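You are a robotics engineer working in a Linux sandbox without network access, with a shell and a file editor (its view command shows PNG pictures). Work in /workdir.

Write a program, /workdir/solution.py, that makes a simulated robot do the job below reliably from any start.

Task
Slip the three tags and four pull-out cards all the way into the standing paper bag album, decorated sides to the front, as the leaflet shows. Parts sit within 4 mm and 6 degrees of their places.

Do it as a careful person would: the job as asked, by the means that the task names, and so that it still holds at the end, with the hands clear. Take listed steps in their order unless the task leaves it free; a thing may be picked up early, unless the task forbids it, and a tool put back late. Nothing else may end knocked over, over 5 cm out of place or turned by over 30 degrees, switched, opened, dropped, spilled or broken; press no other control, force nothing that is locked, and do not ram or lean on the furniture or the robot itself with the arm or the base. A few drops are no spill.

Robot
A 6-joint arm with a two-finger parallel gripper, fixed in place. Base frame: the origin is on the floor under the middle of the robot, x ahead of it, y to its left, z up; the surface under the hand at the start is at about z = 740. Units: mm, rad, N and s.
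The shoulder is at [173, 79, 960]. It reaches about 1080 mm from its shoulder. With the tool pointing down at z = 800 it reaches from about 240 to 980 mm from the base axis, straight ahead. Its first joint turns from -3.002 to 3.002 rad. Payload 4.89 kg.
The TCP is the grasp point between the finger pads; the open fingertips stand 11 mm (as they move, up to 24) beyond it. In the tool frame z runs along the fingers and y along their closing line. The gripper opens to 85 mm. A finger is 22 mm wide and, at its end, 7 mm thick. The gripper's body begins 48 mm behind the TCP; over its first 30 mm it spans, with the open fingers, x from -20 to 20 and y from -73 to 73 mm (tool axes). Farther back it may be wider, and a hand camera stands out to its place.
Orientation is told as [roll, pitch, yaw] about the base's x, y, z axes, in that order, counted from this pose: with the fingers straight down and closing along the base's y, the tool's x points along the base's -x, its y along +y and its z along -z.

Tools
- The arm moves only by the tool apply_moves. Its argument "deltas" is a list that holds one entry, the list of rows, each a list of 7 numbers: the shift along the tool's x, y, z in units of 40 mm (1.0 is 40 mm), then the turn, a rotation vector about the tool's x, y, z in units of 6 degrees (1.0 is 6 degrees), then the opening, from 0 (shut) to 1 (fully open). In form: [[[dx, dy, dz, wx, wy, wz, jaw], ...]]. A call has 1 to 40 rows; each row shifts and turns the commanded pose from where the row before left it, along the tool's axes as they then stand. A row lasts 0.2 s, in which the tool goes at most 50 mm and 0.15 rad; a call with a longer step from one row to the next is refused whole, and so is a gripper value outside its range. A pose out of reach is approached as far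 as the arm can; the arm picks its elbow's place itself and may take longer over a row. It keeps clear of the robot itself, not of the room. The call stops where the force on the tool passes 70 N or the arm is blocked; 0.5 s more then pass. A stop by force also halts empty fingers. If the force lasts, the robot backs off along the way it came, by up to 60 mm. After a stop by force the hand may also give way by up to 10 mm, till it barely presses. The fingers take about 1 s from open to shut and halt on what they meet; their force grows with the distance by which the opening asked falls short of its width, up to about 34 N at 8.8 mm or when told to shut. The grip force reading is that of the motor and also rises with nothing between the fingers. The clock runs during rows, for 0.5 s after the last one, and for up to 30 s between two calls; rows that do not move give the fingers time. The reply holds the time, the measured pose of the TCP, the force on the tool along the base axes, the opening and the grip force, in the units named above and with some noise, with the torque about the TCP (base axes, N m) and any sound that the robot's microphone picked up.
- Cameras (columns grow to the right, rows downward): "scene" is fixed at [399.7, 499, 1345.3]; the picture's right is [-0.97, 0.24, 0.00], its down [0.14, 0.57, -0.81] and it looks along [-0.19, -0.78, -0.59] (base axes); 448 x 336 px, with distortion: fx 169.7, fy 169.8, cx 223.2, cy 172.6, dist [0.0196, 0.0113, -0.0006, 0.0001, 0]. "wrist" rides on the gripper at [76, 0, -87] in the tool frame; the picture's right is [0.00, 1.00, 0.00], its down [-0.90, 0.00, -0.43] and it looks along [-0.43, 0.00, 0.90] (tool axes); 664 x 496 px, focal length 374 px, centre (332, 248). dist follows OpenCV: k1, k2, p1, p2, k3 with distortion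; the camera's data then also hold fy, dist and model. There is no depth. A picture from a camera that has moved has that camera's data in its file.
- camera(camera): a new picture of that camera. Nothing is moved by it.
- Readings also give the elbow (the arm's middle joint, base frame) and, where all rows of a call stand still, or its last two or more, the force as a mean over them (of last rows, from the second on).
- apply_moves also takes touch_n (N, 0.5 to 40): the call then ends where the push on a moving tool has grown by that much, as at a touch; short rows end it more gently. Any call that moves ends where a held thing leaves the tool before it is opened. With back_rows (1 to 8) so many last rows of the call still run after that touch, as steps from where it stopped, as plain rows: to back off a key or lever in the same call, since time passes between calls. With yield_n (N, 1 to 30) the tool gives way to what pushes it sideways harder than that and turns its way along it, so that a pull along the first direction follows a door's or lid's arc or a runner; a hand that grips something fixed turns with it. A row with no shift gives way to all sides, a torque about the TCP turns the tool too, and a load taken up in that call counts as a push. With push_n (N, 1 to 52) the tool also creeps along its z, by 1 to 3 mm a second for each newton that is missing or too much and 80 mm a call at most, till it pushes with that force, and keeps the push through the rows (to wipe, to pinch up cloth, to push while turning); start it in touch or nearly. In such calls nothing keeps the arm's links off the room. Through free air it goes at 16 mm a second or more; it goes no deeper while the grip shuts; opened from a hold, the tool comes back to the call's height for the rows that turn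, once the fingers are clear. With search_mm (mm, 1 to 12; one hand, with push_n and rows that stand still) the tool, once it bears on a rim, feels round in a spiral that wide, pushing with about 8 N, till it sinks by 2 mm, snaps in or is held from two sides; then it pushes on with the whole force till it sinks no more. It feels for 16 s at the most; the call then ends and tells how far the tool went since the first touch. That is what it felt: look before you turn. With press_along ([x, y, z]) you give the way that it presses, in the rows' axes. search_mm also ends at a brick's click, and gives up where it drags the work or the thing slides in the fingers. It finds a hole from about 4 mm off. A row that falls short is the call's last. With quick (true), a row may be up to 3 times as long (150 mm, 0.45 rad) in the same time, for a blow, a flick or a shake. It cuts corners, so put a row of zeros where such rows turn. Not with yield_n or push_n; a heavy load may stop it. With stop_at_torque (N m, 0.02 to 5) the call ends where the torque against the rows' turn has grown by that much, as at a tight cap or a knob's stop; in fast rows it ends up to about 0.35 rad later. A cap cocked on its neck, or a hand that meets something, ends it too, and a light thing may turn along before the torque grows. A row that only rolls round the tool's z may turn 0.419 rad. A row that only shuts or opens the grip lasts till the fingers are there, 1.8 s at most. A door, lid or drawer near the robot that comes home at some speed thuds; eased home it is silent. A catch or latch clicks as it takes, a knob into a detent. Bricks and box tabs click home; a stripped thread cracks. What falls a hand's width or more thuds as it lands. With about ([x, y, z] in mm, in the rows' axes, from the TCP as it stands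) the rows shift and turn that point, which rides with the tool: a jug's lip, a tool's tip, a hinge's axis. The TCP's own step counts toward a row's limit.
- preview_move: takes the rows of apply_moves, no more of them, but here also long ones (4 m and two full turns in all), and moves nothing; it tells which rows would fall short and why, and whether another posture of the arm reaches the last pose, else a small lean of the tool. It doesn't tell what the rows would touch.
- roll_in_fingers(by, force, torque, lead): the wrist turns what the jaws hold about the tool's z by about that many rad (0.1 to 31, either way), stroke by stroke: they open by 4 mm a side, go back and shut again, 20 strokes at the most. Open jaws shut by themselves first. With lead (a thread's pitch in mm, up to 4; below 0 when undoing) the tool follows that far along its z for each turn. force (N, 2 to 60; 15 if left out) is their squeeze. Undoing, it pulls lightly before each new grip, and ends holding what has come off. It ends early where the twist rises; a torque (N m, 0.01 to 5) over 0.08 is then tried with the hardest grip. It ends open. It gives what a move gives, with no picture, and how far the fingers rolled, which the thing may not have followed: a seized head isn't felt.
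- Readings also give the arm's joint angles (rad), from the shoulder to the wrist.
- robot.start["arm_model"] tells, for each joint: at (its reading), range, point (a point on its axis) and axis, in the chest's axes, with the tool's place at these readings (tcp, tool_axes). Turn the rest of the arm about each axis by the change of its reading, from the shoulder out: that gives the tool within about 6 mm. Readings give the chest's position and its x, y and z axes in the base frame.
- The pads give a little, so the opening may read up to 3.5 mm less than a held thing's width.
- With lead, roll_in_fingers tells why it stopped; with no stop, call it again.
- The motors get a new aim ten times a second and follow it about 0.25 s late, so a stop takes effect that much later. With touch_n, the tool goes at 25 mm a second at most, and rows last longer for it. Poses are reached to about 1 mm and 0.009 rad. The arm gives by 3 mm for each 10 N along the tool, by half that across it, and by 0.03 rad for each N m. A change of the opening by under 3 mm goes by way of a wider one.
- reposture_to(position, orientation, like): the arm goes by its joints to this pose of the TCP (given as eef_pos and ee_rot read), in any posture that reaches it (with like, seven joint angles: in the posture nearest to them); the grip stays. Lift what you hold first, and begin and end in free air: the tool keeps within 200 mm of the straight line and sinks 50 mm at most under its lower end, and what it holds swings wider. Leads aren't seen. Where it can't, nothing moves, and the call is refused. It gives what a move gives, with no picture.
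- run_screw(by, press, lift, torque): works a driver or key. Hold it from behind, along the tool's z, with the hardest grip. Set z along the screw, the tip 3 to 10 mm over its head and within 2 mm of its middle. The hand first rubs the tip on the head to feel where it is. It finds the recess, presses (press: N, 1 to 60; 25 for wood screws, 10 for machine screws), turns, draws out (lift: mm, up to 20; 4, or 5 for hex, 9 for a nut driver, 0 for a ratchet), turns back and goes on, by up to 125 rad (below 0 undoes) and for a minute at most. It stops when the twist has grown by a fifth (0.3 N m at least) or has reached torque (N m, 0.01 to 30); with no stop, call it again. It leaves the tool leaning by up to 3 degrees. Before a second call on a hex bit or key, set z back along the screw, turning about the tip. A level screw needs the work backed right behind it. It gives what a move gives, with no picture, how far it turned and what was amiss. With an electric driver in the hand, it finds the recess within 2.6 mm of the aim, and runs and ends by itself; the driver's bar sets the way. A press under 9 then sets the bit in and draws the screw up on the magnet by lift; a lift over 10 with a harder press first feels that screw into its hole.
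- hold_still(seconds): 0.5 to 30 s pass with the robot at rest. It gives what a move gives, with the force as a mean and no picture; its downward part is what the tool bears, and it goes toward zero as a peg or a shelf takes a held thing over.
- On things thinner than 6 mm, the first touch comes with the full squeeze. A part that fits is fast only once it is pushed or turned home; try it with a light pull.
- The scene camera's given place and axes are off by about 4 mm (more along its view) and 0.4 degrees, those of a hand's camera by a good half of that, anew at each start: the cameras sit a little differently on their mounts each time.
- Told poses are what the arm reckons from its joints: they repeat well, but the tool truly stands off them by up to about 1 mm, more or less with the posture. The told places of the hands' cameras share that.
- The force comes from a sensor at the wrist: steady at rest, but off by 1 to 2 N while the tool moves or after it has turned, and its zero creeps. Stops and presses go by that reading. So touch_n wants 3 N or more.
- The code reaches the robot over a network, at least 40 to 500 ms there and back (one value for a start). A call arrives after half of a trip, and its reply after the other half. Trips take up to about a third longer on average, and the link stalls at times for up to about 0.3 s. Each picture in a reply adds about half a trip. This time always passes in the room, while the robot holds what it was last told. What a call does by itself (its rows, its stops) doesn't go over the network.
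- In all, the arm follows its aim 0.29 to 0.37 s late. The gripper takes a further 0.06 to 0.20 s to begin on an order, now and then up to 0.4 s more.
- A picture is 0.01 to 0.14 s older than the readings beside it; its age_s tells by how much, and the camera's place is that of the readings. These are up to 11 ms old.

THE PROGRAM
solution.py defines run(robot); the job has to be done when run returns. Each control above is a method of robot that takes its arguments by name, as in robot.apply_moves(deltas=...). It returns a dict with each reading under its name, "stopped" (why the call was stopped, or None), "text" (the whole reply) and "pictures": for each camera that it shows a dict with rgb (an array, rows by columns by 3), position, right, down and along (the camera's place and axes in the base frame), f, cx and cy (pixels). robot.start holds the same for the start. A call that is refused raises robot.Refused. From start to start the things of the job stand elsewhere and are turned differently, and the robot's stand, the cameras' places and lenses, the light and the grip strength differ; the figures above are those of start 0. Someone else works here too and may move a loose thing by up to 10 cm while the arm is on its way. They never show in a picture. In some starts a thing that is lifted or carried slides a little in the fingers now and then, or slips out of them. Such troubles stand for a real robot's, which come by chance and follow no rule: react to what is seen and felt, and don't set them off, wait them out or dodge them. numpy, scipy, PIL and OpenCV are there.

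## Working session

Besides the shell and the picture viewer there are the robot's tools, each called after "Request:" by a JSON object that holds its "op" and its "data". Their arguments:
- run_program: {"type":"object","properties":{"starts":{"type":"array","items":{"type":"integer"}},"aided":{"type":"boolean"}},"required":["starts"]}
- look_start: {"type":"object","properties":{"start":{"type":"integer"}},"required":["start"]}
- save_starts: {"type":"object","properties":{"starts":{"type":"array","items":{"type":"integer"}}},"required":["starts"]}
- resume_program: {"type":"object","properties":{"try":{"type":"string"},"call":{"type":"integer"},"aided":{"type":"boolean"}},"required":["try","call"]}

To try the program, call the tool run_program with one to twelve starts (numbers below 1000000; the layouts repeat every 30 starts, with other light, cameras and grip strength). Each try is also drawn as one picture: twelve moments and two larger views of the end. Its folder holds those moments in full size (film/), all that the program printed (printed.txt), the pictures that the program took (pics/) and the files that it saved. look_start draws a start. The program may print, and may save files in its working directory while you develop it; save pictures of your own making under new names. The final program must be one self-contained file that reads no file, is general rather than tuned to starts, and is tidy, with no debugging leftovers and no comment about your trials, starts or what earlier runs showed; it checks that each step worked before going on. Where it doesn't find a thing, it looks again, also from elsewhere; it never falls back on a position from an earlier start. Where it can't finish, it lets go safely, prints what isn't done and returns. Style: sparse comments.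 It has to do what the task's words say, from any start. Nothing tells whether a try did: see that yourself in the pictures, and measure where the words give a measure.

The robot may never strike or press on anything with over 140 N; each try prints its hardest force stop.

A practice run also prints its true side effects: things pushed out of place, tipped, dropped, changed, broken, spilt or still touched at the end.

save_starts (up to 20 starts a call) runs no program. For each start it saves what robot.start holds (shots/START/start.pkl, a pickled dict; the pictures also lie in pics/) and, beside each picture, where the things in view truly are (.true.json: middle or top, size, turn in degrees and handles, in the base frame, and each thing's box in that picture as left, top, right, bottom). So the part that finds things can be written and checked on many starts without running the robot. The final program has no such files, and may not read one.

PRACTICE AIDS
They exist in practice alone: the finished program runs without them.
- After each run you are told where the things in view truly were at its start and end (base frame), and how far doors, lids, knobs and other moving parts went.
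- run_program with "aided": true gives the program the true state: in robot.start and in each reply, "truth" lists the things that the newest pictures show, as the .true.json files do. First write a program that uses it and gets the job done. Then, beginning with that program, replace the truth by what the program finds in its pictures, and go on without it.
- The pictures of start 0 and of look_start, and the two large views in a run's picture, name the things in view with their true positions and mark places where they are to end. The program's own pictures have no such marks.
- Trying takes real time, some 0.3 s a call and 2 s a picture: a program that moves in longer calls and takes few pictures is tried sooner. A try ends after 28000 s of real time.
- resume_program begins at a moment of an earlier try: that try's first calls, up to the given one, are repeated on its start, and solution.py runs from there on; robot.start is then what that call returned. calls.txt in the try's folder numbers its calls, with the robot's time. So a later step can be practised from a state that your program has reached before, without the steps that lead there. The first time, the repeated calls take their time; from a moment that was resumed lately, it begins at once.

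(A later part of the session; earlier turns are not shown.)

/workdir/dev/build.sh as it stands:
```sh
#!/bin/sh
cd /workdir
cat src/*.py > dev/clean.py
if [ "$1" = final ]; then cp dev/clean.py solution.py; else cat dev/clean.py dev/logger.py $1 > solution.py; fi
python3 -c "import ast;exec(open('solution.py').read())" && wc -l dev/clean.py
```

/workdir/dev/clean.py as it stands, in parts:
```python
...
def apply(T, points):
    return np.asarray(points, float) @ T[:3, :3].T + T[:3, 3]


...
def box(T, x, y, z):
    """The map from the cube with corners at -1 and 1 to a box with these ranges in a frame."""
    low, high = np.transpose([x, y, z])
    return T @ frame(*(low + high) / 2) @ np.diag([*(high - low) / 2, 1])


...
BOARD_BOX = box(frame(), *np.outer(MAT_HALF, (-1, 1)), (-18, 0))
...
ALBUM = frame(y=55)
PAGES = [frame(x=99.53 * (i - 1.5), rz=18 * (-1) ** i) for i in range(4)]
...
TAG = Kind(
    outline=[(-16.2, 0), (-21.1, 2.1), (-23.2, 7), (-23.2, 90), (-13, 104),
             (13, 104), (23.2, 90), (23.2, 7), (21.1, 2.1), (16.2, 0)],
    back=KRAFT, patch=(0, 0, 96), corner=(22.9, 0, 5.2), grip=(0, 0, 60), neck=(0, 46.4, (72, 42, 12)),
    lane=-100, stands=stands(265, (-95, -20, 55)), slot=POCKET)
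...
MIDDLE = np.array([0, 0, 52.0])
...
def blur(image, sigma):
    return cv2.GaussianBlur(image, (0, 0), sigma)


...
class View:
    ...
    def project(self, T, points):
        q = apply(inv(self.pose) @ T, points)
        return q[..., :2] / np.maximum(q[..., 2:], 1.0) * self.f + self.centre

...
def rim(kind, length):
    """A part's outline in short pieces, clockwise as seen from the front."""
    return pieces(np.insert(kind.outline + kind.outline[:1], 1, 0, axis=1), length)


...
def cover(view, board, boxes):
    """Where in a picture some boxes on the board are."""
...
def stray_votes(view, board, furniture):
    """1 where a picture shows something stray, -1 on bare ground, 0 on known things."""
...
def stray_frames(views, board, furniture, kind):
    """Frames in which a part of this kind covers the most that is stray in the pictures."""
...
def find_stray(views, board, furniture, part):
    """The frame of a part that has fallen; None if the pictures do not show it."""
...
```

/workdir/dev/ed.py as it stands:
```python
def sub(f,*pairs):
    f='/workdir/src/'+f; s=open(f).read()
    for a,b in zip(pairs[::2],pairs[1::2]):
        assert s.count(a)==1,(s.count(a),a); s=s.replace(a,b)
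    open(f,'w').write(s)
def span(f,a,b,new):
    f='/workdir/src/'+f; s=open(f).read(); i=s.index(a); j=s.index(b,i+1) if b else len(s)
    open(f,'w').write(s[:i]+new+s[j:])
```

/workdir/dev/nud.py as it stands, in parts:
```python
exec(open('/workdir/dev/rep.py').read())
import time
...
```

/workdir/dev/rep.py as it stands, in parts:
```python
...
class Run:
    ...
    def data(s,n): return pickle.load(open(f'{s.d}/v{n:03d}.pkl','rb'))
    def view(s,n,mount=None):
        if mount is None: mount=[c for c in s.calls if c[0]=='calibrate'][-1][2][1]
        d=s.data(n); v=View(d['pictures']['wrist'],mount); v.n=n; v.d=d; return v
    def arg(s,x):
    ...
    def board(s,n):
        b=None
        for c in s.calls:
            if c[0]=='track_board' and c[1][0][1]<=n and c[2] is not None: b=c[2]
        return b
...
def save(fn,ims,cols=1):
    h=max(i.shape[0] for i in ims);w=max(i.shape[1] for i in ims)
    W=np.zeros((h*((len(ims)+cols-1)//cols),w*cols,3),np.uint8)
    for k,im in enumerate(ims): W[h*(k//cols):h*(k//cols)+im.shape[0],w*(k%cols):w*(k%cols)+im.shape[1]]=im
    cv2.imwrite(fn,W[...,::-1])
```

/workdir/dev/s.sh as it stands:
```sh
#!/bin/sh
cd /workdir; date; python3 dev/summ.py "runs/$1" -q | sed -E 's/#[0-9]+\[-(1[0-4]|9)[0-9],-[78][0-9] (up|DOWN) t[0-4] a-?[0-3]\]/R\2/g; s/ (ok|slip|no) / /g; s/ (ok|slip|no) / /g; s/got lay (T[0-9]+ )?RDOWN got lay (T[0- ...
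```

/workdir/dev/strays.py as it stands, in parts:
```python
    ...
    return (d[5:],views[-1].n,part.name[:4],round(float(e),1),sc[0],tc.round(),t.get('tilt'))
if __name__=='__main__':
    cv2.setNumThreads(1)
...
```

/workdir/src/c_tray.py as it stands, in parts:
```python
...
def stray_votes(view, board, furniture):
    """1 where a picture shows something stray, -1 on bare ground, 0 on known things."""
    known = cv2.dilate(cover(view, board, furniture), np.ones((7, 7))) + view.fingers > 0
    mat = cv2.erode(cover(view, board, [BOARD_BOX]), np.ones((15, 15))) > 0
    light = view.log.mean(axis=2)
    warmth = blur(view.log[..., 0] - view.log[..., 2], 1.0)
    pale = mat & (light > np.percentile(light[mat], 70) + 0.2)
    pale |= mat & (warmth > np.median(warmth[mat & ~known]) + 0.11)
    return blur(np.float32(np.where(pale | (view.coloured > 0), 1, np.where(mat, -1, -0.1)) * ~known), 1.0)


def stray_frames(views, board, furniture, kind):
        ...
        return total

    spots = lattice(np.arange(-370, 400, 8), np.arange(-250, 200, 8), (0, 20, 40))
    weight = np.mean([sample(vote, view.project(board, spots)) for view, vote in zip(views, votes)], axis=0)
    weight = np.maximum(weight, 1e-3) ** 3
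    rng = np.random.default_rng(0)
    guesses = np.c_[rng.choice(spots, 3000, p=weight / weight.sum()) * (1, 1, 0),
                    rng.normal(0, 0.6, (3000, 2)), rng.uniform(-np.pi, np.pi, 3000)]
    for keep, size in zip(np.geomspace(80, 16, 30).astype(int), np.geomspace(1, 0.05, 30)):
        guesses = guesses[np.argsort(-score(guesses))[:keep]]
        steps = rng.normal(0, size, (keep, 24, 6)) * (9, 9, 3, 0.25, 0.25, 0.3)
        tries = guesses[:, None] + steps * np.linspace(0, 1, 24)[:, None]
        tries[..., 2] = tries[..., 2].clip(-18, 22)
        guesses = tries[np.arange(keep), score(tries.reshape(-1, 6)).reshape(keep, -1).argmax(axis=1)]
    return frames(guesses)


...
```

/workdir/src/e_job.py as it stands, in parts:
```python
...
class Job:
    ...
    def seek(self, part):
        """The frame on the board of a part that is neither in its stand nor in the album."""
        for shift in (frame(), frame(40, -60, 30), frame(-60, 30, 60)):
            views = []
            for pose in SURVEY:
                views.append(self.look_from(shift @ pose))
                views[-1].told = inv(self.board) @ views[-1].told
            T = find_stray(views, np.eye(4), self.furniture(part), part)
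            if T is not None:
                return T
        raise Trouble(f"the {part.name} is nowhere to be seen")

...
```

Request:
{"op": "run_program", "data": {"starts": [31,34,37,39,41,32,36,43], "aided": true}}

```text
start 31: the program ran to its end; ended at 1154 s after 581 calls; force stops 0; side effects: none; picture: runs/028_start31/film.png
truly, at the start (base frame, mm): floral pull-out middle [661.0, 205.0, 823.0], turned -90.0 degrees; fern pull-out middle [525.0, 205.0, 823.0], turned -90.0 degrees; dotted pull-out middle [729.0, 205.0, 823.0], turned -90.0 degrees; striped pull-out middle [593.0, 205.0, 823.0], turned -90.0 degrees; lace bookmark middle [533.0, -335.0, 810.0], turned -90.0 degrees; daisy bookmark middle [683.0, -335.0, 810.0], turned -90.0 degrees; button bookmark middle [609.0, -335.0, 810.0], turned -90.0 degrees; zigzag bag album middle [683.0, -70.0, 816.0], turned -90.0 degrees; pocket project board middle [630.0, -70.0, 759.0], turned -90.0 degrees; album pocket leaflet middle [910.0, -96.0, 873.0], turned -91.0 degrees
truly, at the end (base frame, mm): floral pull-out middle [685.0, 80.0, 827.0], turned -72.0 degrees; fern pull-out middle [685.0, -20.0, 827.0], turned -108.0 degrees; dotted pull-out middle [685.0, -118.0, 827.0], turned -72.0 degrees; striped pull-out middle [686.0, -218.0, 827.0], turned -108.0 degrees; lace bookmark middle [672.0, 96.0, 842.0], turned -72.0 degrees; daisy bookmark middle [686.0, 0.0, 842.0], turned -108.0 degrees; button bookmark middle [674.0, -104.0, 842.0], turned -71.0 degrees; zigzag bag album middle [683.0, -70.0, 816.0], turned -90.0 degrees; pocket project board middle [630.0, -70.0, 759.0], turned -90.0 degrees
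All tags and cards are in the album.

start 34: the program ran to its end; ended at 1778 s after 801 calls; force stops 0; side effects: none; picture: runs/028_start34/film.png
truly, at the start (base frame, mm): floral pull-out middle [761.0, 155.0, 823.0], turned -90.0 degrees; fern pull-out middle [625.0, 155.0, 823.0], turned -90.0 degrees; dotted pull-out middle [829.0, 155.0, 823.0], turned -90.0 degrees; striped pull-out middle [693.0, 155.0, 823.0], turned -90.0 degrees; lace bookmark middle [633.0, -385.0, 810.0], turned -90.0 degrees; daisy bookmark middle [784.0, -385.0, 810.0], turned -90.0 degrees; button bookmark middle [709.0, -385.0, 810.0], turned -90.0 degrees; zigzag bag album middle [783.0, -120.0, 816.0], turned -90.0 degrees; pocket project board middle [730.0, -120.0, 759.0], turned -90.0 degrees
truly, at the end (base frame, mm): floral pull-out middle [785.0, 31.0, 827.0], turned -72.0 degrees; fern pull-out middle [785.0, -72.0, 827.0], turned -108.0 degrees; dotted pull-out middle [785.0, -168.0, 827.0], turned -72.0 degrees; striped pull-out middle [785.0, -270.0, 827.0], turned -108.0 degrees; lace bookmark middle [772.0, 46.0, 842.0], turned -72.0 degrees; daisy bookmark middle [786.0, -50.0, 842.0], turned -108.0 degrees; button bookmark middle [773.0, -154.0, 842.0], turned -72.0 degrees; zigzag bag album middle [783.0, -120.0, 816.0], turned -90.0 degrees; pocket project board middle [730.0, -120.0, 759.0], turned -90.0 degrees
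All tags and cards are in the album.

start 37: the program ran to its end; ended at 947 s after 424 calls; force stops 0; side effects: none; picture: runs/028_start37/film.png
truly, at the start (base frame, mm): floral pull-out middle [711.0, 155.0, 823.0], turned -90.0 degrees; fern pull-out middle [575.0, 155.0, 823.0], turned -90.0 degrees; dotted pull-out middle [779.0, 155.0, 823.0], turned -90.0 degrees; striped pull-out middle [643.0, 155.0, 823.0], turned -90.0 degrees; lace bookmark middle [583.0, -385.0, 810.0], turned -90.0 degrees; daisy bookmark middle [734.0, -385.0, 810.0], turned -90.0 degrees; button bookmark middle [659.0, -385.0, 810.0], turned -90.0 degrees; zigzag bag album middle [733.0, -120.0, 816.0], turned -90.0 degrees; pocket project board middle [680.0, -120.0, 759.0], turned -90.0 degrees
truly, at the end (base frame, mm): floral pull-out middle [728.0, 44.0, 900.0], turned -74.0 degrees; fern pull-out middle [575.0, 155.0, 823.0], turned -90.0 degrees; dotted pull-out middle [779.0, 155.0, 823.0], turned -90.0 degrees; striped pull-out middle [643.0, 155.0, 823.0], turned -90.0 degrees; lace bookmark middle [722.0, 46.0, 842.0], turned -72.0 degrees; daisy bookmark middle [734.0, -50.0, 842.0], turned -108.0 degrees; button bookmark middle [722.0, -152.0, 842.0], turned -72.0 degrees; zigzag bag album middle [733.0, -120.0, 816.0], turned -90.0 degrees; pocket project board middle [680.0, -120.0, 759.0], turned -90.0 degrees
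Stopped: the floral card is nowhere to be seen. Not in the album: floral card, fern card, dotted card, striped card.

start 39: the program ran to its end; ended at 878 s after 435 calls; force stops 0; side effects: none; picture: runs/028_start39/film.png
truly, at the start (base frame, mm): floral pull-out middle [661.0, 205.0, 823.0], turned -90.0 degrees; fern pull-out middle [525.0, 205.0, 823.0], turned -90.0 degrees; dotted pull-out middle [729.0, 205.0, 823.0], turned -90.0 degrees; striped pull-out middle [593.0, 205.0, 823.0], turned -90.0 degrees; lace bookmark middle [533.0, -335.0, 810.0], turned -90.0 degrees; daisy bookmark middle [683.0, -335.0, 810.0], turned -90.0 degrees; button bookmark middle [609.0, -335.0, 810.0], turned -90.0 degrees; zigzag bag album middle [683.0, -70.0, 816.0], turned -90.0 degrees; pocket project board middle [630.0, -70.0, 759.0], turned -90.0 degrees
truly, at the end (base frame, mm): floral pull-out middle [685.0, 78.0, 827.0], turned -72.0 degrees; fern pull-out middle [686.0, -20.0, 827.0], turned -108.0 degrees; dotted pull-out middle [685.0, -118.0, 827.0], turned -72.0 degrees; striped pull-out middle [685.0, -219.0, 827.0], turned -108.0 degrees; lace bookmark middle [672.0, 94.0, 842.0], turned -72.0 degrees; daisy bookmark middle [685.0, 0.0, 842.0], turned -108.0 degrees; button bookmark middle [673.0, -104.0, 842.0], turned -73.0 degrees; zigzag bag album middle [683.0, -70.0, 816.0], turned -90.0 degrees; pocket project board middle [630.0, -70.0, 759.0], turned -90.0 degrees
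All tags and cards are in the album.

start 41: the program ran to its end; ended at 448 s after 182 calls; force stops 0; side effects: none; picture: runs/028_start41/film.png
truly, at the start (base frame, mm): floral pull-out middle [711.0, 255.0, 823.0], turned -90.0 degrees; fern pull-out middle [575.0, 255.0, 823.0], turned -90.0 degrees; dotted pull-out middle [779.0, 255.0, 823.0], turned -90.0 degrees; striped pull-out middle [643.0, 255.0, 823.0], turned -90.0 degrees; lace bookmark middle [583.0, -285.0, 810.0], turned -90.0 degrees; daisy bookmark middle [734.0, -285.0, 810.0], turned -90.0 degrees; button bookmark middle [659.0, -285.0, 810.0], turned -90.0 degrees; zigzag bag album middle [733.0, -20.0, 816.0], turned -90.0 degrees
truly, at the end (base frame, mm): floral pull-out middle [721.0, 220.0, 779.0], turned -87.0 degrees; fern pull-out middle [575.0, 255.0, 823.0], turned -90.0 degrees; dotted pull-out middle [779.0, 255.0, 823.0], turned -90.0 degrees; striped pull-out middle [643.0, 255.0, 823.0], turned -90.0 degrees; lace bookmark middle [722.0, 144.0, 842.0], turned -72.0 degrees; daisy bookmark middle [735.0, 49.0, 842.0], turned -108.0 degrees; button bookmark middle [723.0, -55.0, 842.0], turned -72.0 degrees; zigzag bag album middle [733.0, -22.0, 816.0], turned -90.0 degrees; pocket project board middle [680.0, -20.0, 759.0], turned -90.0 degrees
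Stopped: the floral card lies where the fingers cannot get at it. Not in the album: floral card, fern card, dotted card, striped card.

start 32: the program ran to its end; ended at 573 s after 282 calls; force stops 0; side effects: none; picture: runs/028_start32/film.png
truly, at the start (base frame, mm): floral pull-out middle [711.0, 155.0, 823.0], turned -90.0 degrees; fern pull-out middle [575.0, 155.0, 823.0], turned -90.0 degrees; dotted pull-out middle [779.0, 155.0, 823.0], turned -90.0 degrees; striped pull-out middle [643.0, 155.0, 823.0], turned -90.0 degrees; lace bookmark middle [583.0, -385.0, 810.0], turned -90.0 degrees; daisy bookmark middle [734.0, -385.0, 810.0], turned -90.0 degrees; button bookmark middle [659.0, -385.0, 810.0], turned -90.0 degrees
truly, at the end (base frame, mm): floral pull-out middle [736.0, 28.0, 827.0], turned -72.0 degrees; fern pull-out middle [500.0, 199.0, 756.0], turned -99.0 degrees; dotted pull-out middle [779.0, 155.0, 823.0], turned -90.0 degrees; striped pull-out middle [643.0, 155.0, 823.0], turned -90.0 degrees; lace bookmark middle [723.0, 46.0, 842.0], turned -71.0 degrees; daisy bookmark middle [735.0, -50.0, 842.0], turned -108.0 degrees; button bookmark middle [723.0, -153.0, 842.0], turned -73.0 degrees; zigzag bag album middle [733.0, -120.0, 816.0], turned -90.0 degrees; pocket project board middle [680.0, -120.0, 759.0], turned -90.0 degrees
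Stopped: the fern card is nowhere to be seen. Not in the album: fern card, dotted card, striped card.

start 36: the program ran to its end; ended at 1202 s after 579 calls; force stops 0; side effects: none; picture: runs/028_start36/film.png
truly, at the start (base frame, mm): floral pull-out middle [661.0, 205.0, 823.0], turned -90.0 degrees; fern pull-out middle [525.0, 205.0, 823.0], turned -90.0 degrees; dotted pull-out middle [729.0, 205.0, 823.0], turned -90.0 degrees; striped pull-out middle [593.0, 205.0, 823.0], turned -90.0 degrees; lace bookmark middle [533.0, -335.0, 810.0], turned -90.0 degrees; daisy bookmark middle [684.0, -335.0, 810.0], turned -90.0 degrees; button bookmark middle [609.0, -335.0, 810.0], turned -90.0 degrees; zigzag bag album middle [683.0, -70.0, 816.0], turned -90.0 degrees; pocket project board middle [630.0, -70.0, 759.0], turned -90.0 degrees
truly, at the end (base frame, mm): floral pull-out middle [684.0, 81.0, 827.0], turned -72.0 degrees; fern pull-out middle [684.0, -21.0, 827.0], turned -108.0 degrees; dotted pull-out middle [685.0, -118.0, 827.0], turned -72.0 degrees; striped pull-out middle [686.0, -220.0, 827.0], turned -108.0 degrees; lace bookmark middle [673.0, 94.0, 842.0], turned -72.0 degrees; daisy bookmark middle [685.0, 1.0, 842.0], turned -108.0 degrees; button bookmark middle [673.0, -105.0, 842.0], turned -72.0 degrees; zigzag bag album middle [683.0, -70.0, 816.0], turned -90.0 degrees; pocket project board middle [630.0, -70.0, 759.0], turned -90.0 degrees
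All tags and cards are in the album.

start 43: the program ran to its end; ended at 810 s after 336 calls; force stops 0; side effects: none; picture: runs/028_start43/film.png
truly, at the start (base frame, mm): floral pull-out middle [661.0, 205.0, 823.0], turned -90.0 degrees; fern pull-out middle [525.0, 205.0, 823.0], turned -90.0 degrees; dotted pull-out middle [729.0, 205.0, 823.0], turned -90.0 degrees; striped pull-out middle [593.0, 205.0, 823.0], turned -90.0 degrees; lace bookmark middle [533.0, -335.0, 810.0], turned -90.0 degrees; daisy bookmark middle [684.0, -335.0, 810.0], turned -90.0 degrees; button bookmark middle [609.0, -335.0, 810.0], turned -90.0 degrees
truly, at the end (base frame, mm): floral pull-out middle [669.0, 170.0, 779.0], turned -89.0 degrees; fern pull-out middle [525.0, 205.0, 823.0], turned -90.0 degrees; dotted pull-out middle [729.0, 204.0, 823.0], turned -90.0 degrees; striped pull-out middle [593.0, 205.0, 823.0], turned -90.0 degrees; lace bookmark middle [672.0, 93.0, 842.0], turned -72.0 degrees; daisy bookmark middle [685.0, -2.0, 842.0], turned -108.0 degrees; button bookmark middle [673.0, -106.0, 842.0], turned -71.0 degrees; zigzag bag album middle [683.0, -72.0, 816.0], turned -90.0 degrees; pocket project board middle [630.0, -70.0, 759.0], turned -90.0 degrees
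Stopped: the floral card lies where the fingers cannot get at it. Not in the album: floral card, fern card, dotted card, striped card.
```

```bash
cd /workdir && dev/s.sh '028_*'
```

```text
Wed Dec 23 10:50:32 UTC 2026
runs/028_start31 
  flor: DROP(-261,16,61) #58[-262,16 up t90 a-4] NUDGETRUE #65[-261,16 up t90 a131] got e-0 ok 
  fern: DROP(-56,26,174) #98[-72,-28 DOWN t1 a-109] FLIPGOT e1 ok 
  dott: DROP(-268,16,60) #147[-267,41 up t0 a91] LAYGOT e-1 ok 
  stri: DROP(114,-8,60) LOST#191 #197[115,20 up t56 a87] NUDGETRUE LOST#204 #210[125,18 up t61 a84] got e2 ok ok
runs/028_start32 
  dais: DROP(-76,-50,178) #36[-71,-4 up t10 a80] LAYGOT e-1 
  fern: DROP(-272,-105,60) #94[-271,-167 DOWN t14 a-90] NUDGETRUE LOST#101 LOST#107 LOST#113
runs/028_start34 
  lace: DROP(253,-95,60) #25[316,-131 DOWN t1 a20] FLIPGOT e-1 
  dais: DROP(-71,51,164) #66[-82,-25 DOWN t1 a-96] FLIPGOT e0 
  butt: DROP(59,-88,60) #109[59,-33 up t2 a90] LAYGOT e1 ok 
  flor: DROP(-146,-5,170) #147[-128,-63 DOWN t1 a-76] FLIPGOT e1 ok 
  fern: DROP(-38,-5,179) #194[-21,23 up t76 a71] got e-0 ok 
  dott: DROP(-90,-2,59) LOST#229 #235[-87,19 up t68 a89] got e-1 ok 
  stri: DROP(-181,-37,60) #272[-138,-112 DOWN t1 a-47] FLIPGOT e-0 ok ok
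runs/028_start36 
  dais: DROP(170,-13,60) #36[173,16 up t57 a85] NUDGETRUE #43[108,14 up t11 a115] LAYGOT e-1 
  flor: DROP(-145,-5,162) #90[-145,17 up t61 a99] NUDGETRUE #97[-171,11 up t61 a73] LAYGOT e1 ok 
  dott: DROP(-77,-2,59) #148[-76,20 up t68 a90] NUDGETRUE #155[-76,20 up t68 a90] got e1 ok 
  stri: DROP(17,-18,59) #192[18,9 up t63 a86] NUDGETRUE #199[18,9 up t63 a86] LAYGOT e-0 ok ok
runs/028_start37 
  dais: SLIP142 #36[223,-10 DOWN t75 a-87] NUDGETRUE #43[225,-12 DOWN t75 a-77] FLIPGOT e-0 
  butt: DROP(33,-100,135) #86[7,-46 up t0 a117] NUDGETRUE #93[5,-89 up t1 a136] got lay SLIP105 #100[-45,-99 up t2 a91] LAYGOT e1 ok 
  flor: DROP(-140,57,163) LOST#138 LOST#144 #150[-114,83 DOWN t78 a7] T151 NUDGETRUE LOST#157 LOST#163 LOST#169
runs/028_start39 
  flor: DROP(-146,-4,60) #58[-149,18 up t62 a98] NUDGETRUE #65[-190,19 up t76 a95] got e0 ok 
  fern: DROP(-66,-28,60) #98[-65,3 up t58 a89] got SLIP271 #117[-44,-30 DOWN t1 a-89] FLIPGOT e0 ok 
runs/028_start41 
  flor: DROP(-262,4,61) #58[-263,23 up t12 a91] T37 T38 NUDGETRUE #65[-239,27 up t0 a91] NUDGETRUE #72[-239,28 up t0 a93] NUDGEFALSE
runs/028_start43 
  dais: DROP(-74,-64,178) #36[-36,-36 up t2 a42] LAYGOT e-0 
  butt: DROP(33,-100,162) #72[33,-52 up t1 a90] LAYGOT e1 ok 
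  flor: DROP(-271,-0,60) #110[-270,25 up t15 a87] T34 NUDGETRUE #117[-239,26 up t0 a93] T51 NUDGETRUE #124[-239,26 up t0 a91] NUDGETRUE #131[-239,26 up t0 a91] NUDGEFALSE
```

```bash
cd /workdir && python3 dev/case.py 028_32:101 028_37:138 028_41:58 028_31:191
```

```text
028_32:101 fern card [-318. -181.   -3.] {'yaw': -99.0, 'tilt': 168, 'foot_top_z': [740.0, 772.0]} None
028_37:138 floral card [-164.   48.  142.] {'yaw': -74.0, 'tilt': 92, 'foot_top_z': [823.0, 977.0]} None
028_41:58 floral card [-264.   35.   24.] {'yaw': -90.0, 'tilt': 13, 'foot_top_z': [767.0, 797.0]} [-263.   36.   25.]
028_31:191 striped card [116.  21.  57.] {'yaw': -92.0, 'tilt': 62, 'foot_top_z': [758.0, 874.0]} None
```

View /tmp/o.png

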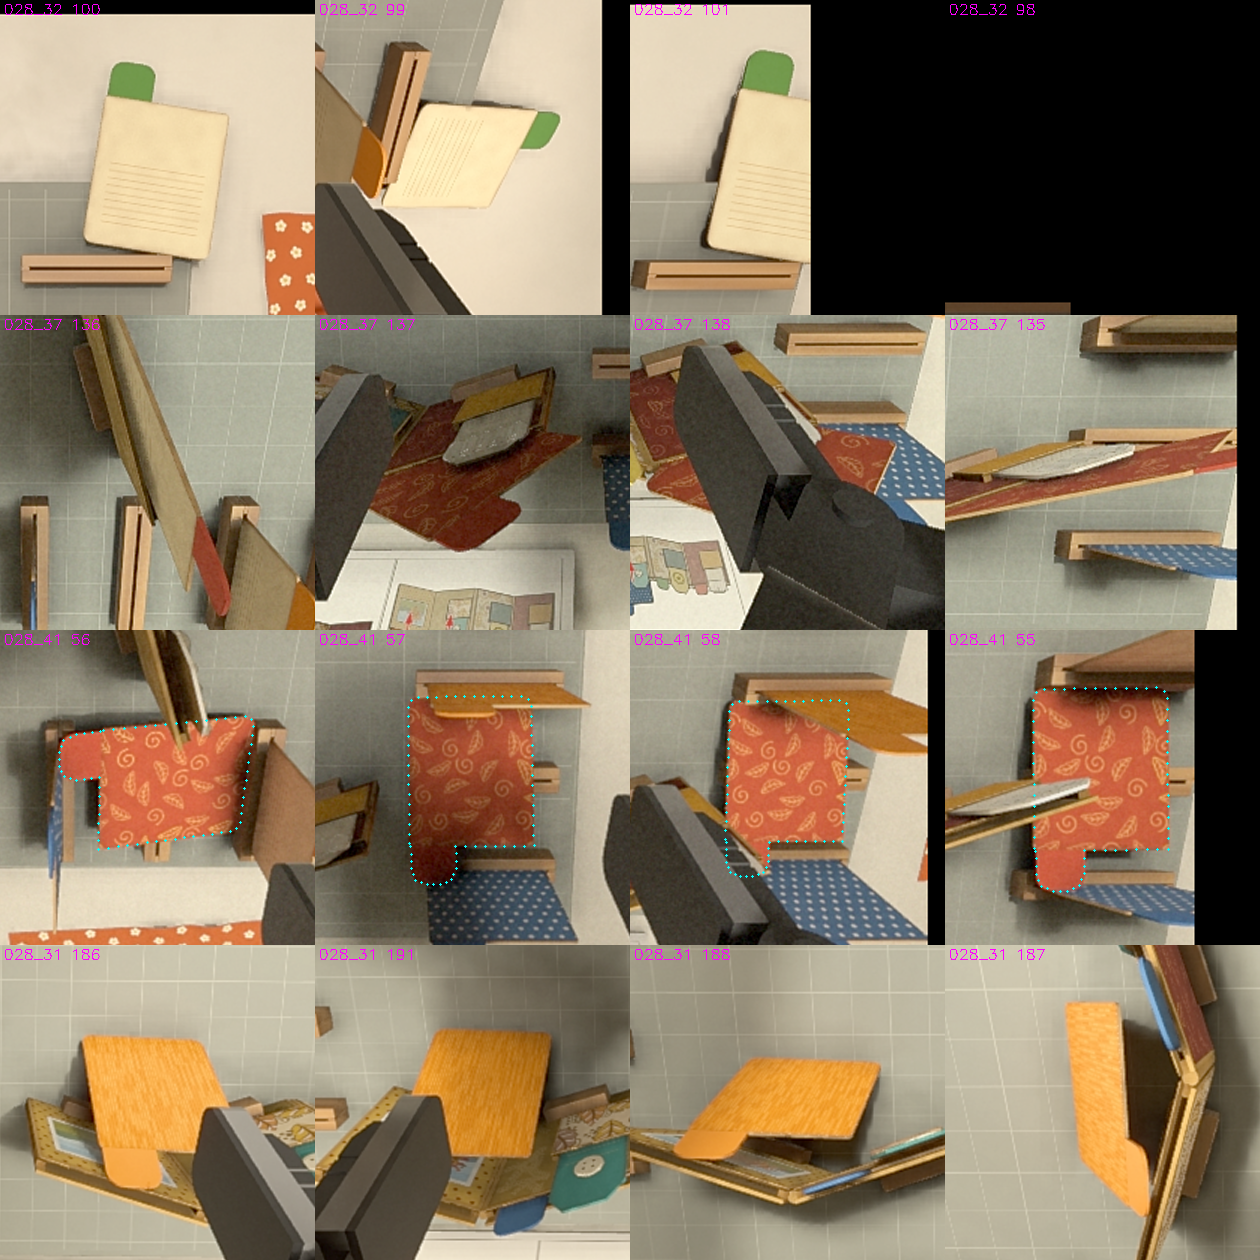

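```bash
cd /workdir && cat dev/rep.py && cat > dev/why.py <<'EOF'
exec(open('/workdir/dev/rep.py').read())
ims=[]
for s in sys.argv[1:]:
    d,n=s.split(':'); n=int(n); r=Run('runs/'+d.replace('_','_start'))
    c=[c for c in r.calls if c[0]=='find_stray' and c[1][0][-1][1]==n][0]
    views,B,fb,part=[r.arg(x) for x in c[1]]
    Ts=stray_frames(views,B,fb,part.kind)
    print(s)
    for T in Ts: print(apply(T,MIDDLE).round(), round(np.degrees(np.arccos(abs(T[2,1])))),end='; ')
    print()
    for v in views:
        vote=stray_votes(v,B,fb)
        im=(v.rgb*0.5+np.dstack([np.maximum(vote,0)*127,0*vote,(np.abs(vote)<.02)*127])).astype(np.uint8)
        for T in Ts[:16]: cv2.polylines(im,[v.project(T,rim(part.kind,200)[:,0]).round().astype(np.int32)],True,(0,255,0))
        ims.append(cv2.resize(im,None,fx=.62,fy=.62,interpolation=cv2.INTER_AREA))
save('/tmp/o.png',ims,3)
EOF
python3 dev/why.py 028_31:191 028_34:229
```

```text
import sys,pickle,glob,os
exec(open('/workdir/dev/clean.py').read())
np.set_printoptions(suppress=True,precision=2,linewidth=200)
BYNAME={p.name:p for p in PARTS}
class Run:
    def __init__(s,d):
        s.d=d; s.calls=pickle.load(open(d+'/fcalls.pkl','rb')); s.views={}
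    def data(s,n): return pickle.load(open(f'{s.d}/v{n:03d}.pkl','rb'))
    def view(s,n,mount=None):
        if mount is None: mount=[c for c in s.calls if c[0]=='calibrate'][-1][2][1]
        d=s.data(n); v=View(d['pictures']['wrist'],mount); v.n=n; v.d=d; return v
    def arg(s,x):
        if isinstance(x,tuple) and len(x) and isinstance(x[0],str):
            if x[0]=='view':
                v=s.view(x[1],x[2])
                if len(x)>3: v.told=x[3]
                return v
            if x[0]=='part': return BYNAME[x[1]]
            if x[0]=='kind': return TAG if x[1]=='TAG' else CARD
        if isinstance(x,list): return [s.arg(y) for y in x]
        return x
    def each(s,name):
        for c in s.calls:
            if c[0]==name: yield [s.arg(x) for x in c[1]],c[2]
    def board(s,n):
        b=None
        for c in s.calls:
            if c[0]=='track_board' and c[1][0][1]<=n and c[2] is not None: b=c[2]
        return b
def crop(v,T,edges,size=420,pad=14,gamma=0.7,col=(0,255,255)):
    p=v.project(T,edges); q=p.reshape(-1,2); lo=np.maximum(q.min(0)-pad,0); hi=np.minimum(q.max(0)+pad,[663,495])
    W,H=(size,size) if np.isscalar(size) else size
    k=min(W/(hi-lo)[0],H/(hi-lo)[1]); M=np.array([[k,0,-k*lo[0]],[0,k,-k*lo[1]]])
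    im=cv2.warpAffine((255*(v.rgb/255)**gamma).astype(np.uint8),M,(W,H),flags=cv2.INTER_CUBIC)
    for a in q: cv2.circle(im,tuple(np.rint((a-lo)*k*16).astype(int).tolist()),14,col,-1,cv2.LINE_AA,4)
    cv2.putText(im,str(v.n),(3,14),0,0.5,(255,0,255),1)
    return im
def save(fn,ims,cols=1):
    h=max(i.shape[0] for i in ims);w=max(i.shape[1] for i in ims)
    W=np.zeros((h*((len(ims)+cols-1)//cols),w*cols,3),np.uint8)
    for k,im in enumerate(ims): W[h*(k//cols):h*(k//cols)+im.shape[0],w*(k%cols):w*(k%cols)+im.shape[1]]=im
    cv2.imwrite(fn,W[...,::-1])
028_31:191
[117.  28.  33.] 41; [115.  23.  39.] 49; [115.  23.  40.] 49; [116.  25.  37.] 45; [117.  26.  36.] 45; [116.  25.  38.] 45; [115.  23.  37.] 50; [116.  24.  37.] 47; [117.  26.  36.] 44; [117.  26.  35.] 45; [116.  25.  36.] 47; [117.  27.  33.] 43; [115.  29.  33.] 39; [128.  41.  37.] 31; [128.  41.  38.] 32; [114.  29.  33.] 39; 
028_34:229
[-87.  32.  44.] 52; [-87.  32.  43.] 52; [-91.  37.  38.] 46; [-94.  36.  40.] 47; [-92.  34.  43.] 50; [-94.  34.  40.] 50; [-87.  30.  46.] 55; [-90.  37.  35.] 46; [-90.  39.  37.] 42; [-86.  33.  40.] 52; [-90.  40.  37.] 41; [-88.  45.  10.] 9; [-88.  45.   8.] 7; [-87.  44.   8.] 10; [-88.  44.   9.] 11; [-87.  44.   6.] 10; 
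```

View /tmp/o.png

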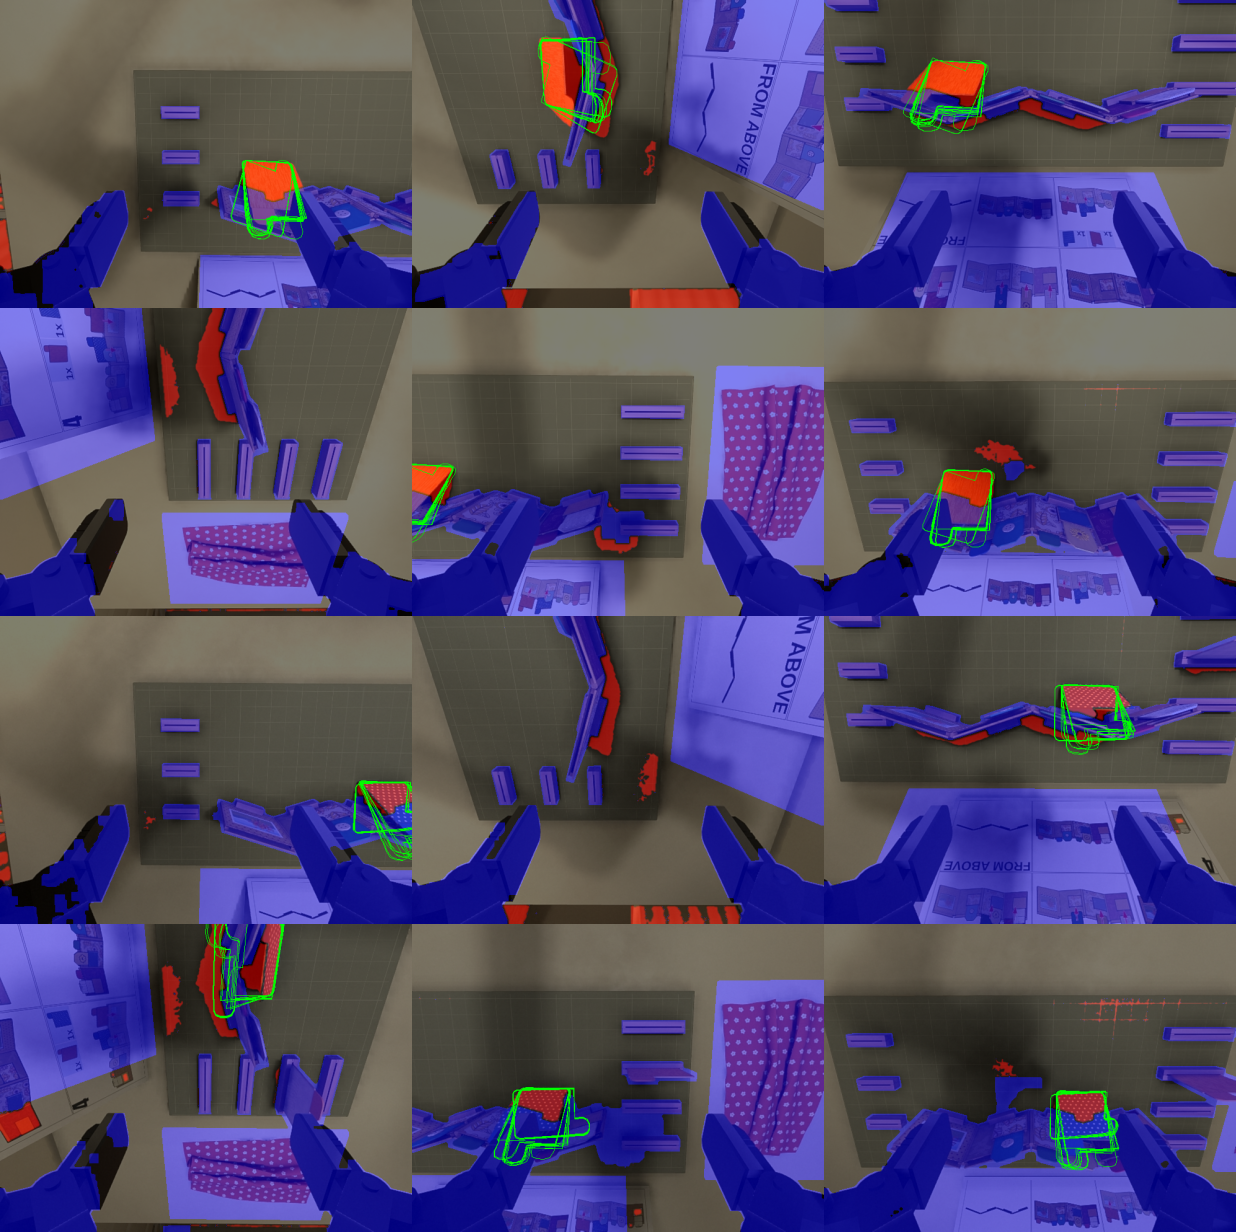

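```bash
cd /workdir && cat > dev/mk_cases.py <<'EOF'
exec(open('/workdir/dev/rep.py').read())
cases=[]
for a in sys.argv[1:]:
    for d in sorted(glob.glob(a)):
        if not os.path.exists(d+'/fcalls.pkl'): continue
        r=Run(d); seen=[]
        for i,c in enumerate(r.calls):
            if c[0]!='find_stray': continue
            ns=[x[1] for x in c[1][0]]; part=r.arg(c[1][3])
            tr=[t for n in ns for t in (r.data(n)['truth'] or []) if part.name.split()[0] in t['name']]
            if not tr: continue
            tc=apply(inv(r.board(ns[-1])),tr[-1]['centre'])
            k=sum(np.linalg.norm(tc-s)<4 for s in seen); seen.append(tc)
            flat=min(tr[-1]['tilt'],180-tr[-1]['tilt'])<4 and abs(tc[2])<5 and tc[1]<-20 and abs(tc[0])<200
            if k>(1 if c[2] is None else 0) or (flat and np.random.rand()>.1): continue
            cases.append((d,i,ns[-1],part.name,tc,tr[-1]['tilt']))
pickle.dump(cases,open('/workdir/dev/cases.pkl','wb')); print(len(cases))
EOF
python3 dev/mk_cases.py 'runs/02[1-8]_*'
cat > /tmp/w.py <<'EOF'
exec(open('/workdir/dev/rep.py').read())
for d,i,n,name,tc,tilt in pickle.load(open('/workdir/dev/cases.pkl','rb')):
    r=Run(d); c=r.calls[i]
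    if not (95<tilt<150 or (d[5:],n) in (('028_start31',191),('028_start34',229))): continue
    views,B,fb,part=[r.arg(x) for x in c[1]]
    if part.kind is TAG: continue
    T=c[2] if c[2] is not None else find_stray(views,B,fb,part)
    print(d,n,name,tc.round(),tilt,T is None)
    for v in views:
        known = cv2.dilate(cover(v, B, fb), np.ones((7, 7))) + v.fingers > 0
        mat = cv2.erode(cover(v, B, [BOARD_BOX]), np.ones((15, 15))) > 0
        light = v.log.mean(axis=2); light=light-np.percentile(light[mat],70)
        w = blur(v.log[..., 0] - v.log[..., 2], 1.0); w=w-np.median(w[mat&~known])
        card=np.zeros_like(mat) if T is None else cv2.erode(cover(v,B,[box(T,(-42,42),(-.5,.5),(0,103))]),np.ones((5,5)))>0
        fp=mat&~known&(w>.11)&(cv2.dilate(np.uint8(card),np.ones((15,15)))==0)&(v.coloured==0)
        tp=card&~known&mat&(v.coloured==0)&(light<.2)
        f=lambda m:(int(m.sum()),np.percentile(light[m],[10,50,90]),np.percentile(w[m],[10,50,90])) if m.sum()>300 else ''
        if f(fp) or f(tp): print('   false',*f(fp),' card',*f(tp))
EOF
python3 /tmp/w.py
```

```text
95
runs/022_start18 37 striped card [154.  68.  64.] 99 False
   false 3221 [-1.39 -1.12 -0.83] [0.13 0.2  0.32]  card
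   false 2852 [-1.54 -1.25 -1.02] [0.13 0.23 0.31]  card
   false 8117 [-1.3  -1.04 -0.85] [0.12 0.18 0.25]  card
runs/025_start31 71 floral card [-256.  -19.   60.] 111 False
   false 5364 [-1.3  -1.09 -0.84] [0.12 0.18 0.22]  card
   false 3248 [-1.46 -1.23 -0.97] [0.13 0.22 0.29]  card
   false 8834 [-1.31 -1.05 -0.84] [0.12 0.18 0.24]  card
   false 614 [-0.89 -0.81 -0.72] [0.11 0.13 0.16]  card
   false 706 [-0.99 -0.95 -0.92] [0.11 0.12 0.13]  card
runs/025_start31 160 dotted card [-266.  -15.   60.] 111 False
   false 4969 [-1.3  -1.1  -0.84] [0.12 0.19 0.22]  card
   false 2783 [-1.48 -1.26 -0.99] [0.13 0.23 0.29]  card
   false 7718 [-1.29 -1.05 -0.85] [0.12 0.18 0.24]  card
   false 615 [-0.87 -0.81 -0.75] [0.11 0.12 0.14]  card
   false 489 [-1.   -0.96 -0.56] [0.11 0.12 0.21]  card
runs/025_start37 58 floral card [-209.  -22.   58.] 115 False
   false 3824 [-1.36 -1.18 -0.93] [0.12 0.18 0.22]  card
   false 2946 [-1.53 -1.27 -1.01] [0.13 0.21 0.27]  card 3278 [-0.23  0.03  0.11] [0.35 0.38 0.39]
   false 7146 [-1.37 -1.13 -0.92] [0.12 0.18 0.24]  card 5129 [-0.3  -0.05  0.03] [0.35 0.37 0.4 ]
   false  card 1247 [-0.62 -0.35 -0.27] [0.37 0.4  0.42]
   false  card 416 [-0.01  0.1   0.14] [0.33 0.35 0.37]
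runs/025_start37 64 floral card [-209.  -22.   58.] 115 False
   false 1502 [-1.22 -1.13 -0.96] [0.12 0.17 0.21]  card
   false 481 [-1.18 -1.01 -0.04] [0.11 0.15 0.23]  card 2045 [-0.22  0.    0.06] [0.35 0.38 0.39]
   false 2797 [-1.24 -1.01 -0.82] [0.12 0.16 0.23]  card 2692 [-0.35 -0.1   0.04] [0.35 0.37 0.39]
runs/025_start39 150 floral card [-273.  -18.   60.] 110 False
   false 4880 [-1.3  -1.09 -0.82] [0.12 0.19 0.22]  card
   false 3274 [-1.44 -1.21 -0.95] [0.13 0.22 0.28]  card 324 [-0.6  -0.51 -0.06] [0.34 0.38 0.39]
   false 8005 [-1.3  -1.05 -0.82] [0.12 0.18 0.24]  card 1580 [-0.54 -0.26 -0.15] [0.4  0.42 0.44]
   false 375 [-0.83 -0.75 -0.7 ] [0.11 0.12 0.14]  card 610 [-0.54 -0.15 -0.03] [0.33 0.38 0.4 ]
   false 375 [-0.98 -0.85 -0.28] [0.11 0.16 0.32]  card
runs/025_start39 156 floral card [-273.  -18.   60.] 110 False
   false 1548 [-1.13 -1.06 -0.91] [0.12 0.18 0.21]  card
   false 559 [-1.17 -1.   -0.82] [0.11 0.14 0.21]  card 890 [-0.44 -0.11 -0.07] [0.35 0.38 0.39]
   false 4033 [-1.18 -0.97 -0.81] [0.12 0.17 0.22]  card 1241 [-0.42 -0.18 -0.08] [0.38 0.4  0.41]
runs/025_start41 71 floral card [-250.  -22.   63.] 112 False
   false 3754 [-1.39 -1.18 -0.97] [0.13 0.19 0.24]  card
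   false 3094 [-1.5  -1.27 -1.  ] [0.13 0.22 0.29]  card 1072 [-0.43 -0.23 -0.06] [0.34 0.38 0.39]
   false 6039 [-1.36 -1.15 -0.89] [0.12 0.2  0.25]  card 1587 [-0.38 -0.24 -0.1 ] [0.38 0.4  0.42]
   false  card 329 [-0.5  -0.27 -0.01] [0.33 0.38 0.41]
   false 1946 [-1.16 -1.   -0.88] [0.12 0.15 0.26]  card
runs/025_start41 77 floral card [-250.  -22.   63.] 112 False
   false 1682 [-1.2  -1.11 -0.93] [0.12 0.18 0.22]  card
   false 349 [-1.2  -1.06 -0.19] [0.12 0.15 0.23]  card 930 [-0.34 -0.09 -0.05] [0.36 0.38 0.39]
   false 6112 [-1.21 -1.01 -0.81] [0.12 0.18 0.24]  card 1271 [-0.35 -0.19 -0.08] [0.37 0.39 0.41]
runs/028_start31 191 striped card [116.  21.  57.] 62 True
   false 473 [-1.11 -0.85 -0.1 ] [0.11 0.14 0.33]  card
   false 5987 [-1.94 -1.15 -0.85] [0.12 0.2  0.8 ]  card
   false 3505 [-1.66 -1.27 -0.94] [0.13 0.24 0.37]  card
   false 7394 [-1.31 -1.08 -0.86] [0.12 0.19 0.24]  card
   false 2203 [-1.92 -0.97 -0.79] [0.12 0.17 0.87]  card
   false 2114 [-0.97 -0.89 -0.76] [0.11 0.12 0.16]  card
runs/028_start34 229 dotted card [-87.  24.  59.] 67 True
   false 770 [-2.41 -1.94 -0.84] [0.11 0.36 0.55]  card
   false 5165 [-1.26 -1.07 -0.83] [0.12 0.18 0.23]  card
   false 3546 [-1.52 -1.22 -0.97] [0.13 0.21 0.29]  card
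   false 9519 [-2.32 -1.11 -0.84] [0.12 0.2  0.32]  card
   false 606 [-0.98 -0.93 -0.88] [0.11 0.12 0.13]  card
```

```bash
cd /workdir && cat > /tmp/e.py <<'EOF'
exec(open('/workdir/dev/ed.py').read())
span('c_tray.py','''    light = view.log.mean(axis=2)
    warmth''','''    return blur(np.float32(np.where(pale''','''    light = view.log.mean(axis=2)
    light -= np.percentile(light[mat], 70)
    warmth = blur(view.log[..., 0] - view.log[..., 2], 1.0)
    warmth -= np.median(warmth[mat & ~known])
    pale = mat & (light > np.where(warmth > 0.22, -0.7, 0.2))
''')
sub('c_tray.py','''    for keep, size in zip(np.geomspace''','''    for page in ALBUM @ PAGES:
        wedged = rng.uniform((-40, 0, 20, 0, 0, -1.6), (40, 0, 100, 0, 0, 1.6), (200, 6))
        wedged[:, :3], wedged[:, 3:5] = apply(page, wedged[:, :3]), page[:2, 0] * np.pi / 2
        guesses = np.r_[guesses, wedged]
    for keep, size in zip(np.geomspace''',
'''tries[..., 2].clip(-18, 22)''','''tries[..., 2].clip(-18, np.maximum(22, 1.1 * guesses[:, 2:3] - 3))''')
EOF
python3 /tmp/e.py; dev/build.sh dev/drop.py
cat > dev/strays3.py <<'EOF'
exec(open('/workdir/dev/rep.py').read())
from multiprocessing import Pool
def one(a):
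    d,i,n,name,tc,tilt=a; r=Run(d); views,B,fb,part=[r.arg(x) for x in r.calls[i][1]]
    T=find_stray(views,B,fb,part)
    e=999 if T is None else np.linalg.norm(apply(T,(0,0,52 if part.kind is TAG else 65))-tc)
    return d[5:],n,name[:4],round(float(e),1),tc.round(),tilt
if __name__=='__main__':
    cv2.setNumThreads(1)
    cs=pickle.load(open('/workdir/dev/cases.pkl','rb'))
    if sys.argv[1:]: cs=[c for c in cs if f"{c[0][5:].replace('start','')}:{c[2]}" in sys.argv[1:]]
    res=Pool(2).map(one,cs,1)
    print(len(res),'good',sum(x[3]<2.5 for x in res))
    for x in res:
        if x[3]>=2.5: print(*x)
EOF
timeout 575 python3 dev/strays3.py
```

```text
1304 dev/clean.py
95 good 79
022_start18 37 stri 999.0 [154.  68.  64.] 99
024_start31 58 flor 999.0 [-421.   68.  -17.] 0
024_start31 64 flor 999.0 [-421.   67.  -18.] 0
024_start34 25 lace 2.7 [ 252. -125.   12.] 164
024_start34 100 lace 999.0 [-168.   48.   84.] 90
024_start34 106 lace 999.0 [-168.   48.   84.] 90
024_start35 125 fern 999.0 [-65.  58. 141.] 92
024_start37 99 flor 999.0 [-401.  -48.   -8.] 172
024_start37 106 flor 999.0 [-401.  -48.   -8.] 172
024_start39 58 flor 999.0 [-125.   35.   42.] 87
024_start41 58 flor 999.0 [-149.   43.   65.] 83
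024_start41 135 dott 999.0 [-138.   -4.   12.] 9
028_start32 101 fern 999.0 [-318. -181.   -3.] 168
028_start32 107 fern 999.0 [-318. -180.   -3.] 168
028_start36 36 dais 4.7 [172.  12.  46.] 61
028_start37 144 flor 999.0 [-164.   48.  141.] 92
```

```bash
cd /workdir && python3 dev/why.py 024_39:58 024_41:135 && cp /tmp/o.png /tmp/o1.png && python3 dev/case.py 022_18:37 024_39:58 024_41:58 024_35:125
```

```text
024_39:58
[-110.   42.   53.] 80; [-104.   43.   54.] 80; [-105.   41.   45.] 80; [-105.   41.   44.] 80; [-90.  43.  43.] 80; [-98.  43.  53.] 80; [-88.  43.  42.] 80; [-121.   40.   45.] 80; [-97.  41.  47.] 80; [-96.  43.  43.] 80; [-91.  43.  45.] 80; [-96.  42.  43.] 80; [-96.  44.  54.] 80; [-86.  43.  46.] 80; [-85.  44.  44.] 80; [-87.  44.  43.] 80; 
024_41:135
[-125.   -8.    4.] 4; [-125.   -7.    4.] 4; [-126.   -7.    3.] 5; [-126.   -8.    6.] 5; [-125.   -8.    7.] 6; [-126.   -7.    3.] 5; [-126.   -8.    6.] 5; [-125.   -7.    7.] 6; [-126.   -8.    6.] 5; [-125.   -7.    4.] 5; [-125.   -7.    7.] 6; [-125.   -8.    7.] 5; [-125.   -8.    4.] 3; [-125.   -7.    6.] 6; [-125.   -7.    7.] 6; [-126.   -7.    4.] 4; 
022_18:37 striped card [154.  68.  64.] {'yaw': -110.0, 'tilt': 99, 'foot_top_z': [758.0, 887.0]} [154.  59.  72.]
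024_39:58 floral card [-125.   35.   42.] {'yaw': -175.0, 'tilt': 87, 'foot_top_z': [758.0, 845.0]} [-125.   35.   45.]
024_41:58 floral card [-149.   43.   65.] {'yaw': -72.0, 'tilt': 83, 'foot_top_z': [758.0, 887.0]} [-148.   43.   65.]
024_35:125 fern card [-65.  58. 141.] {'yaw': -110.0, 'tilt': 92, 'foot_top_z': [823.0, 977.0]} None
```

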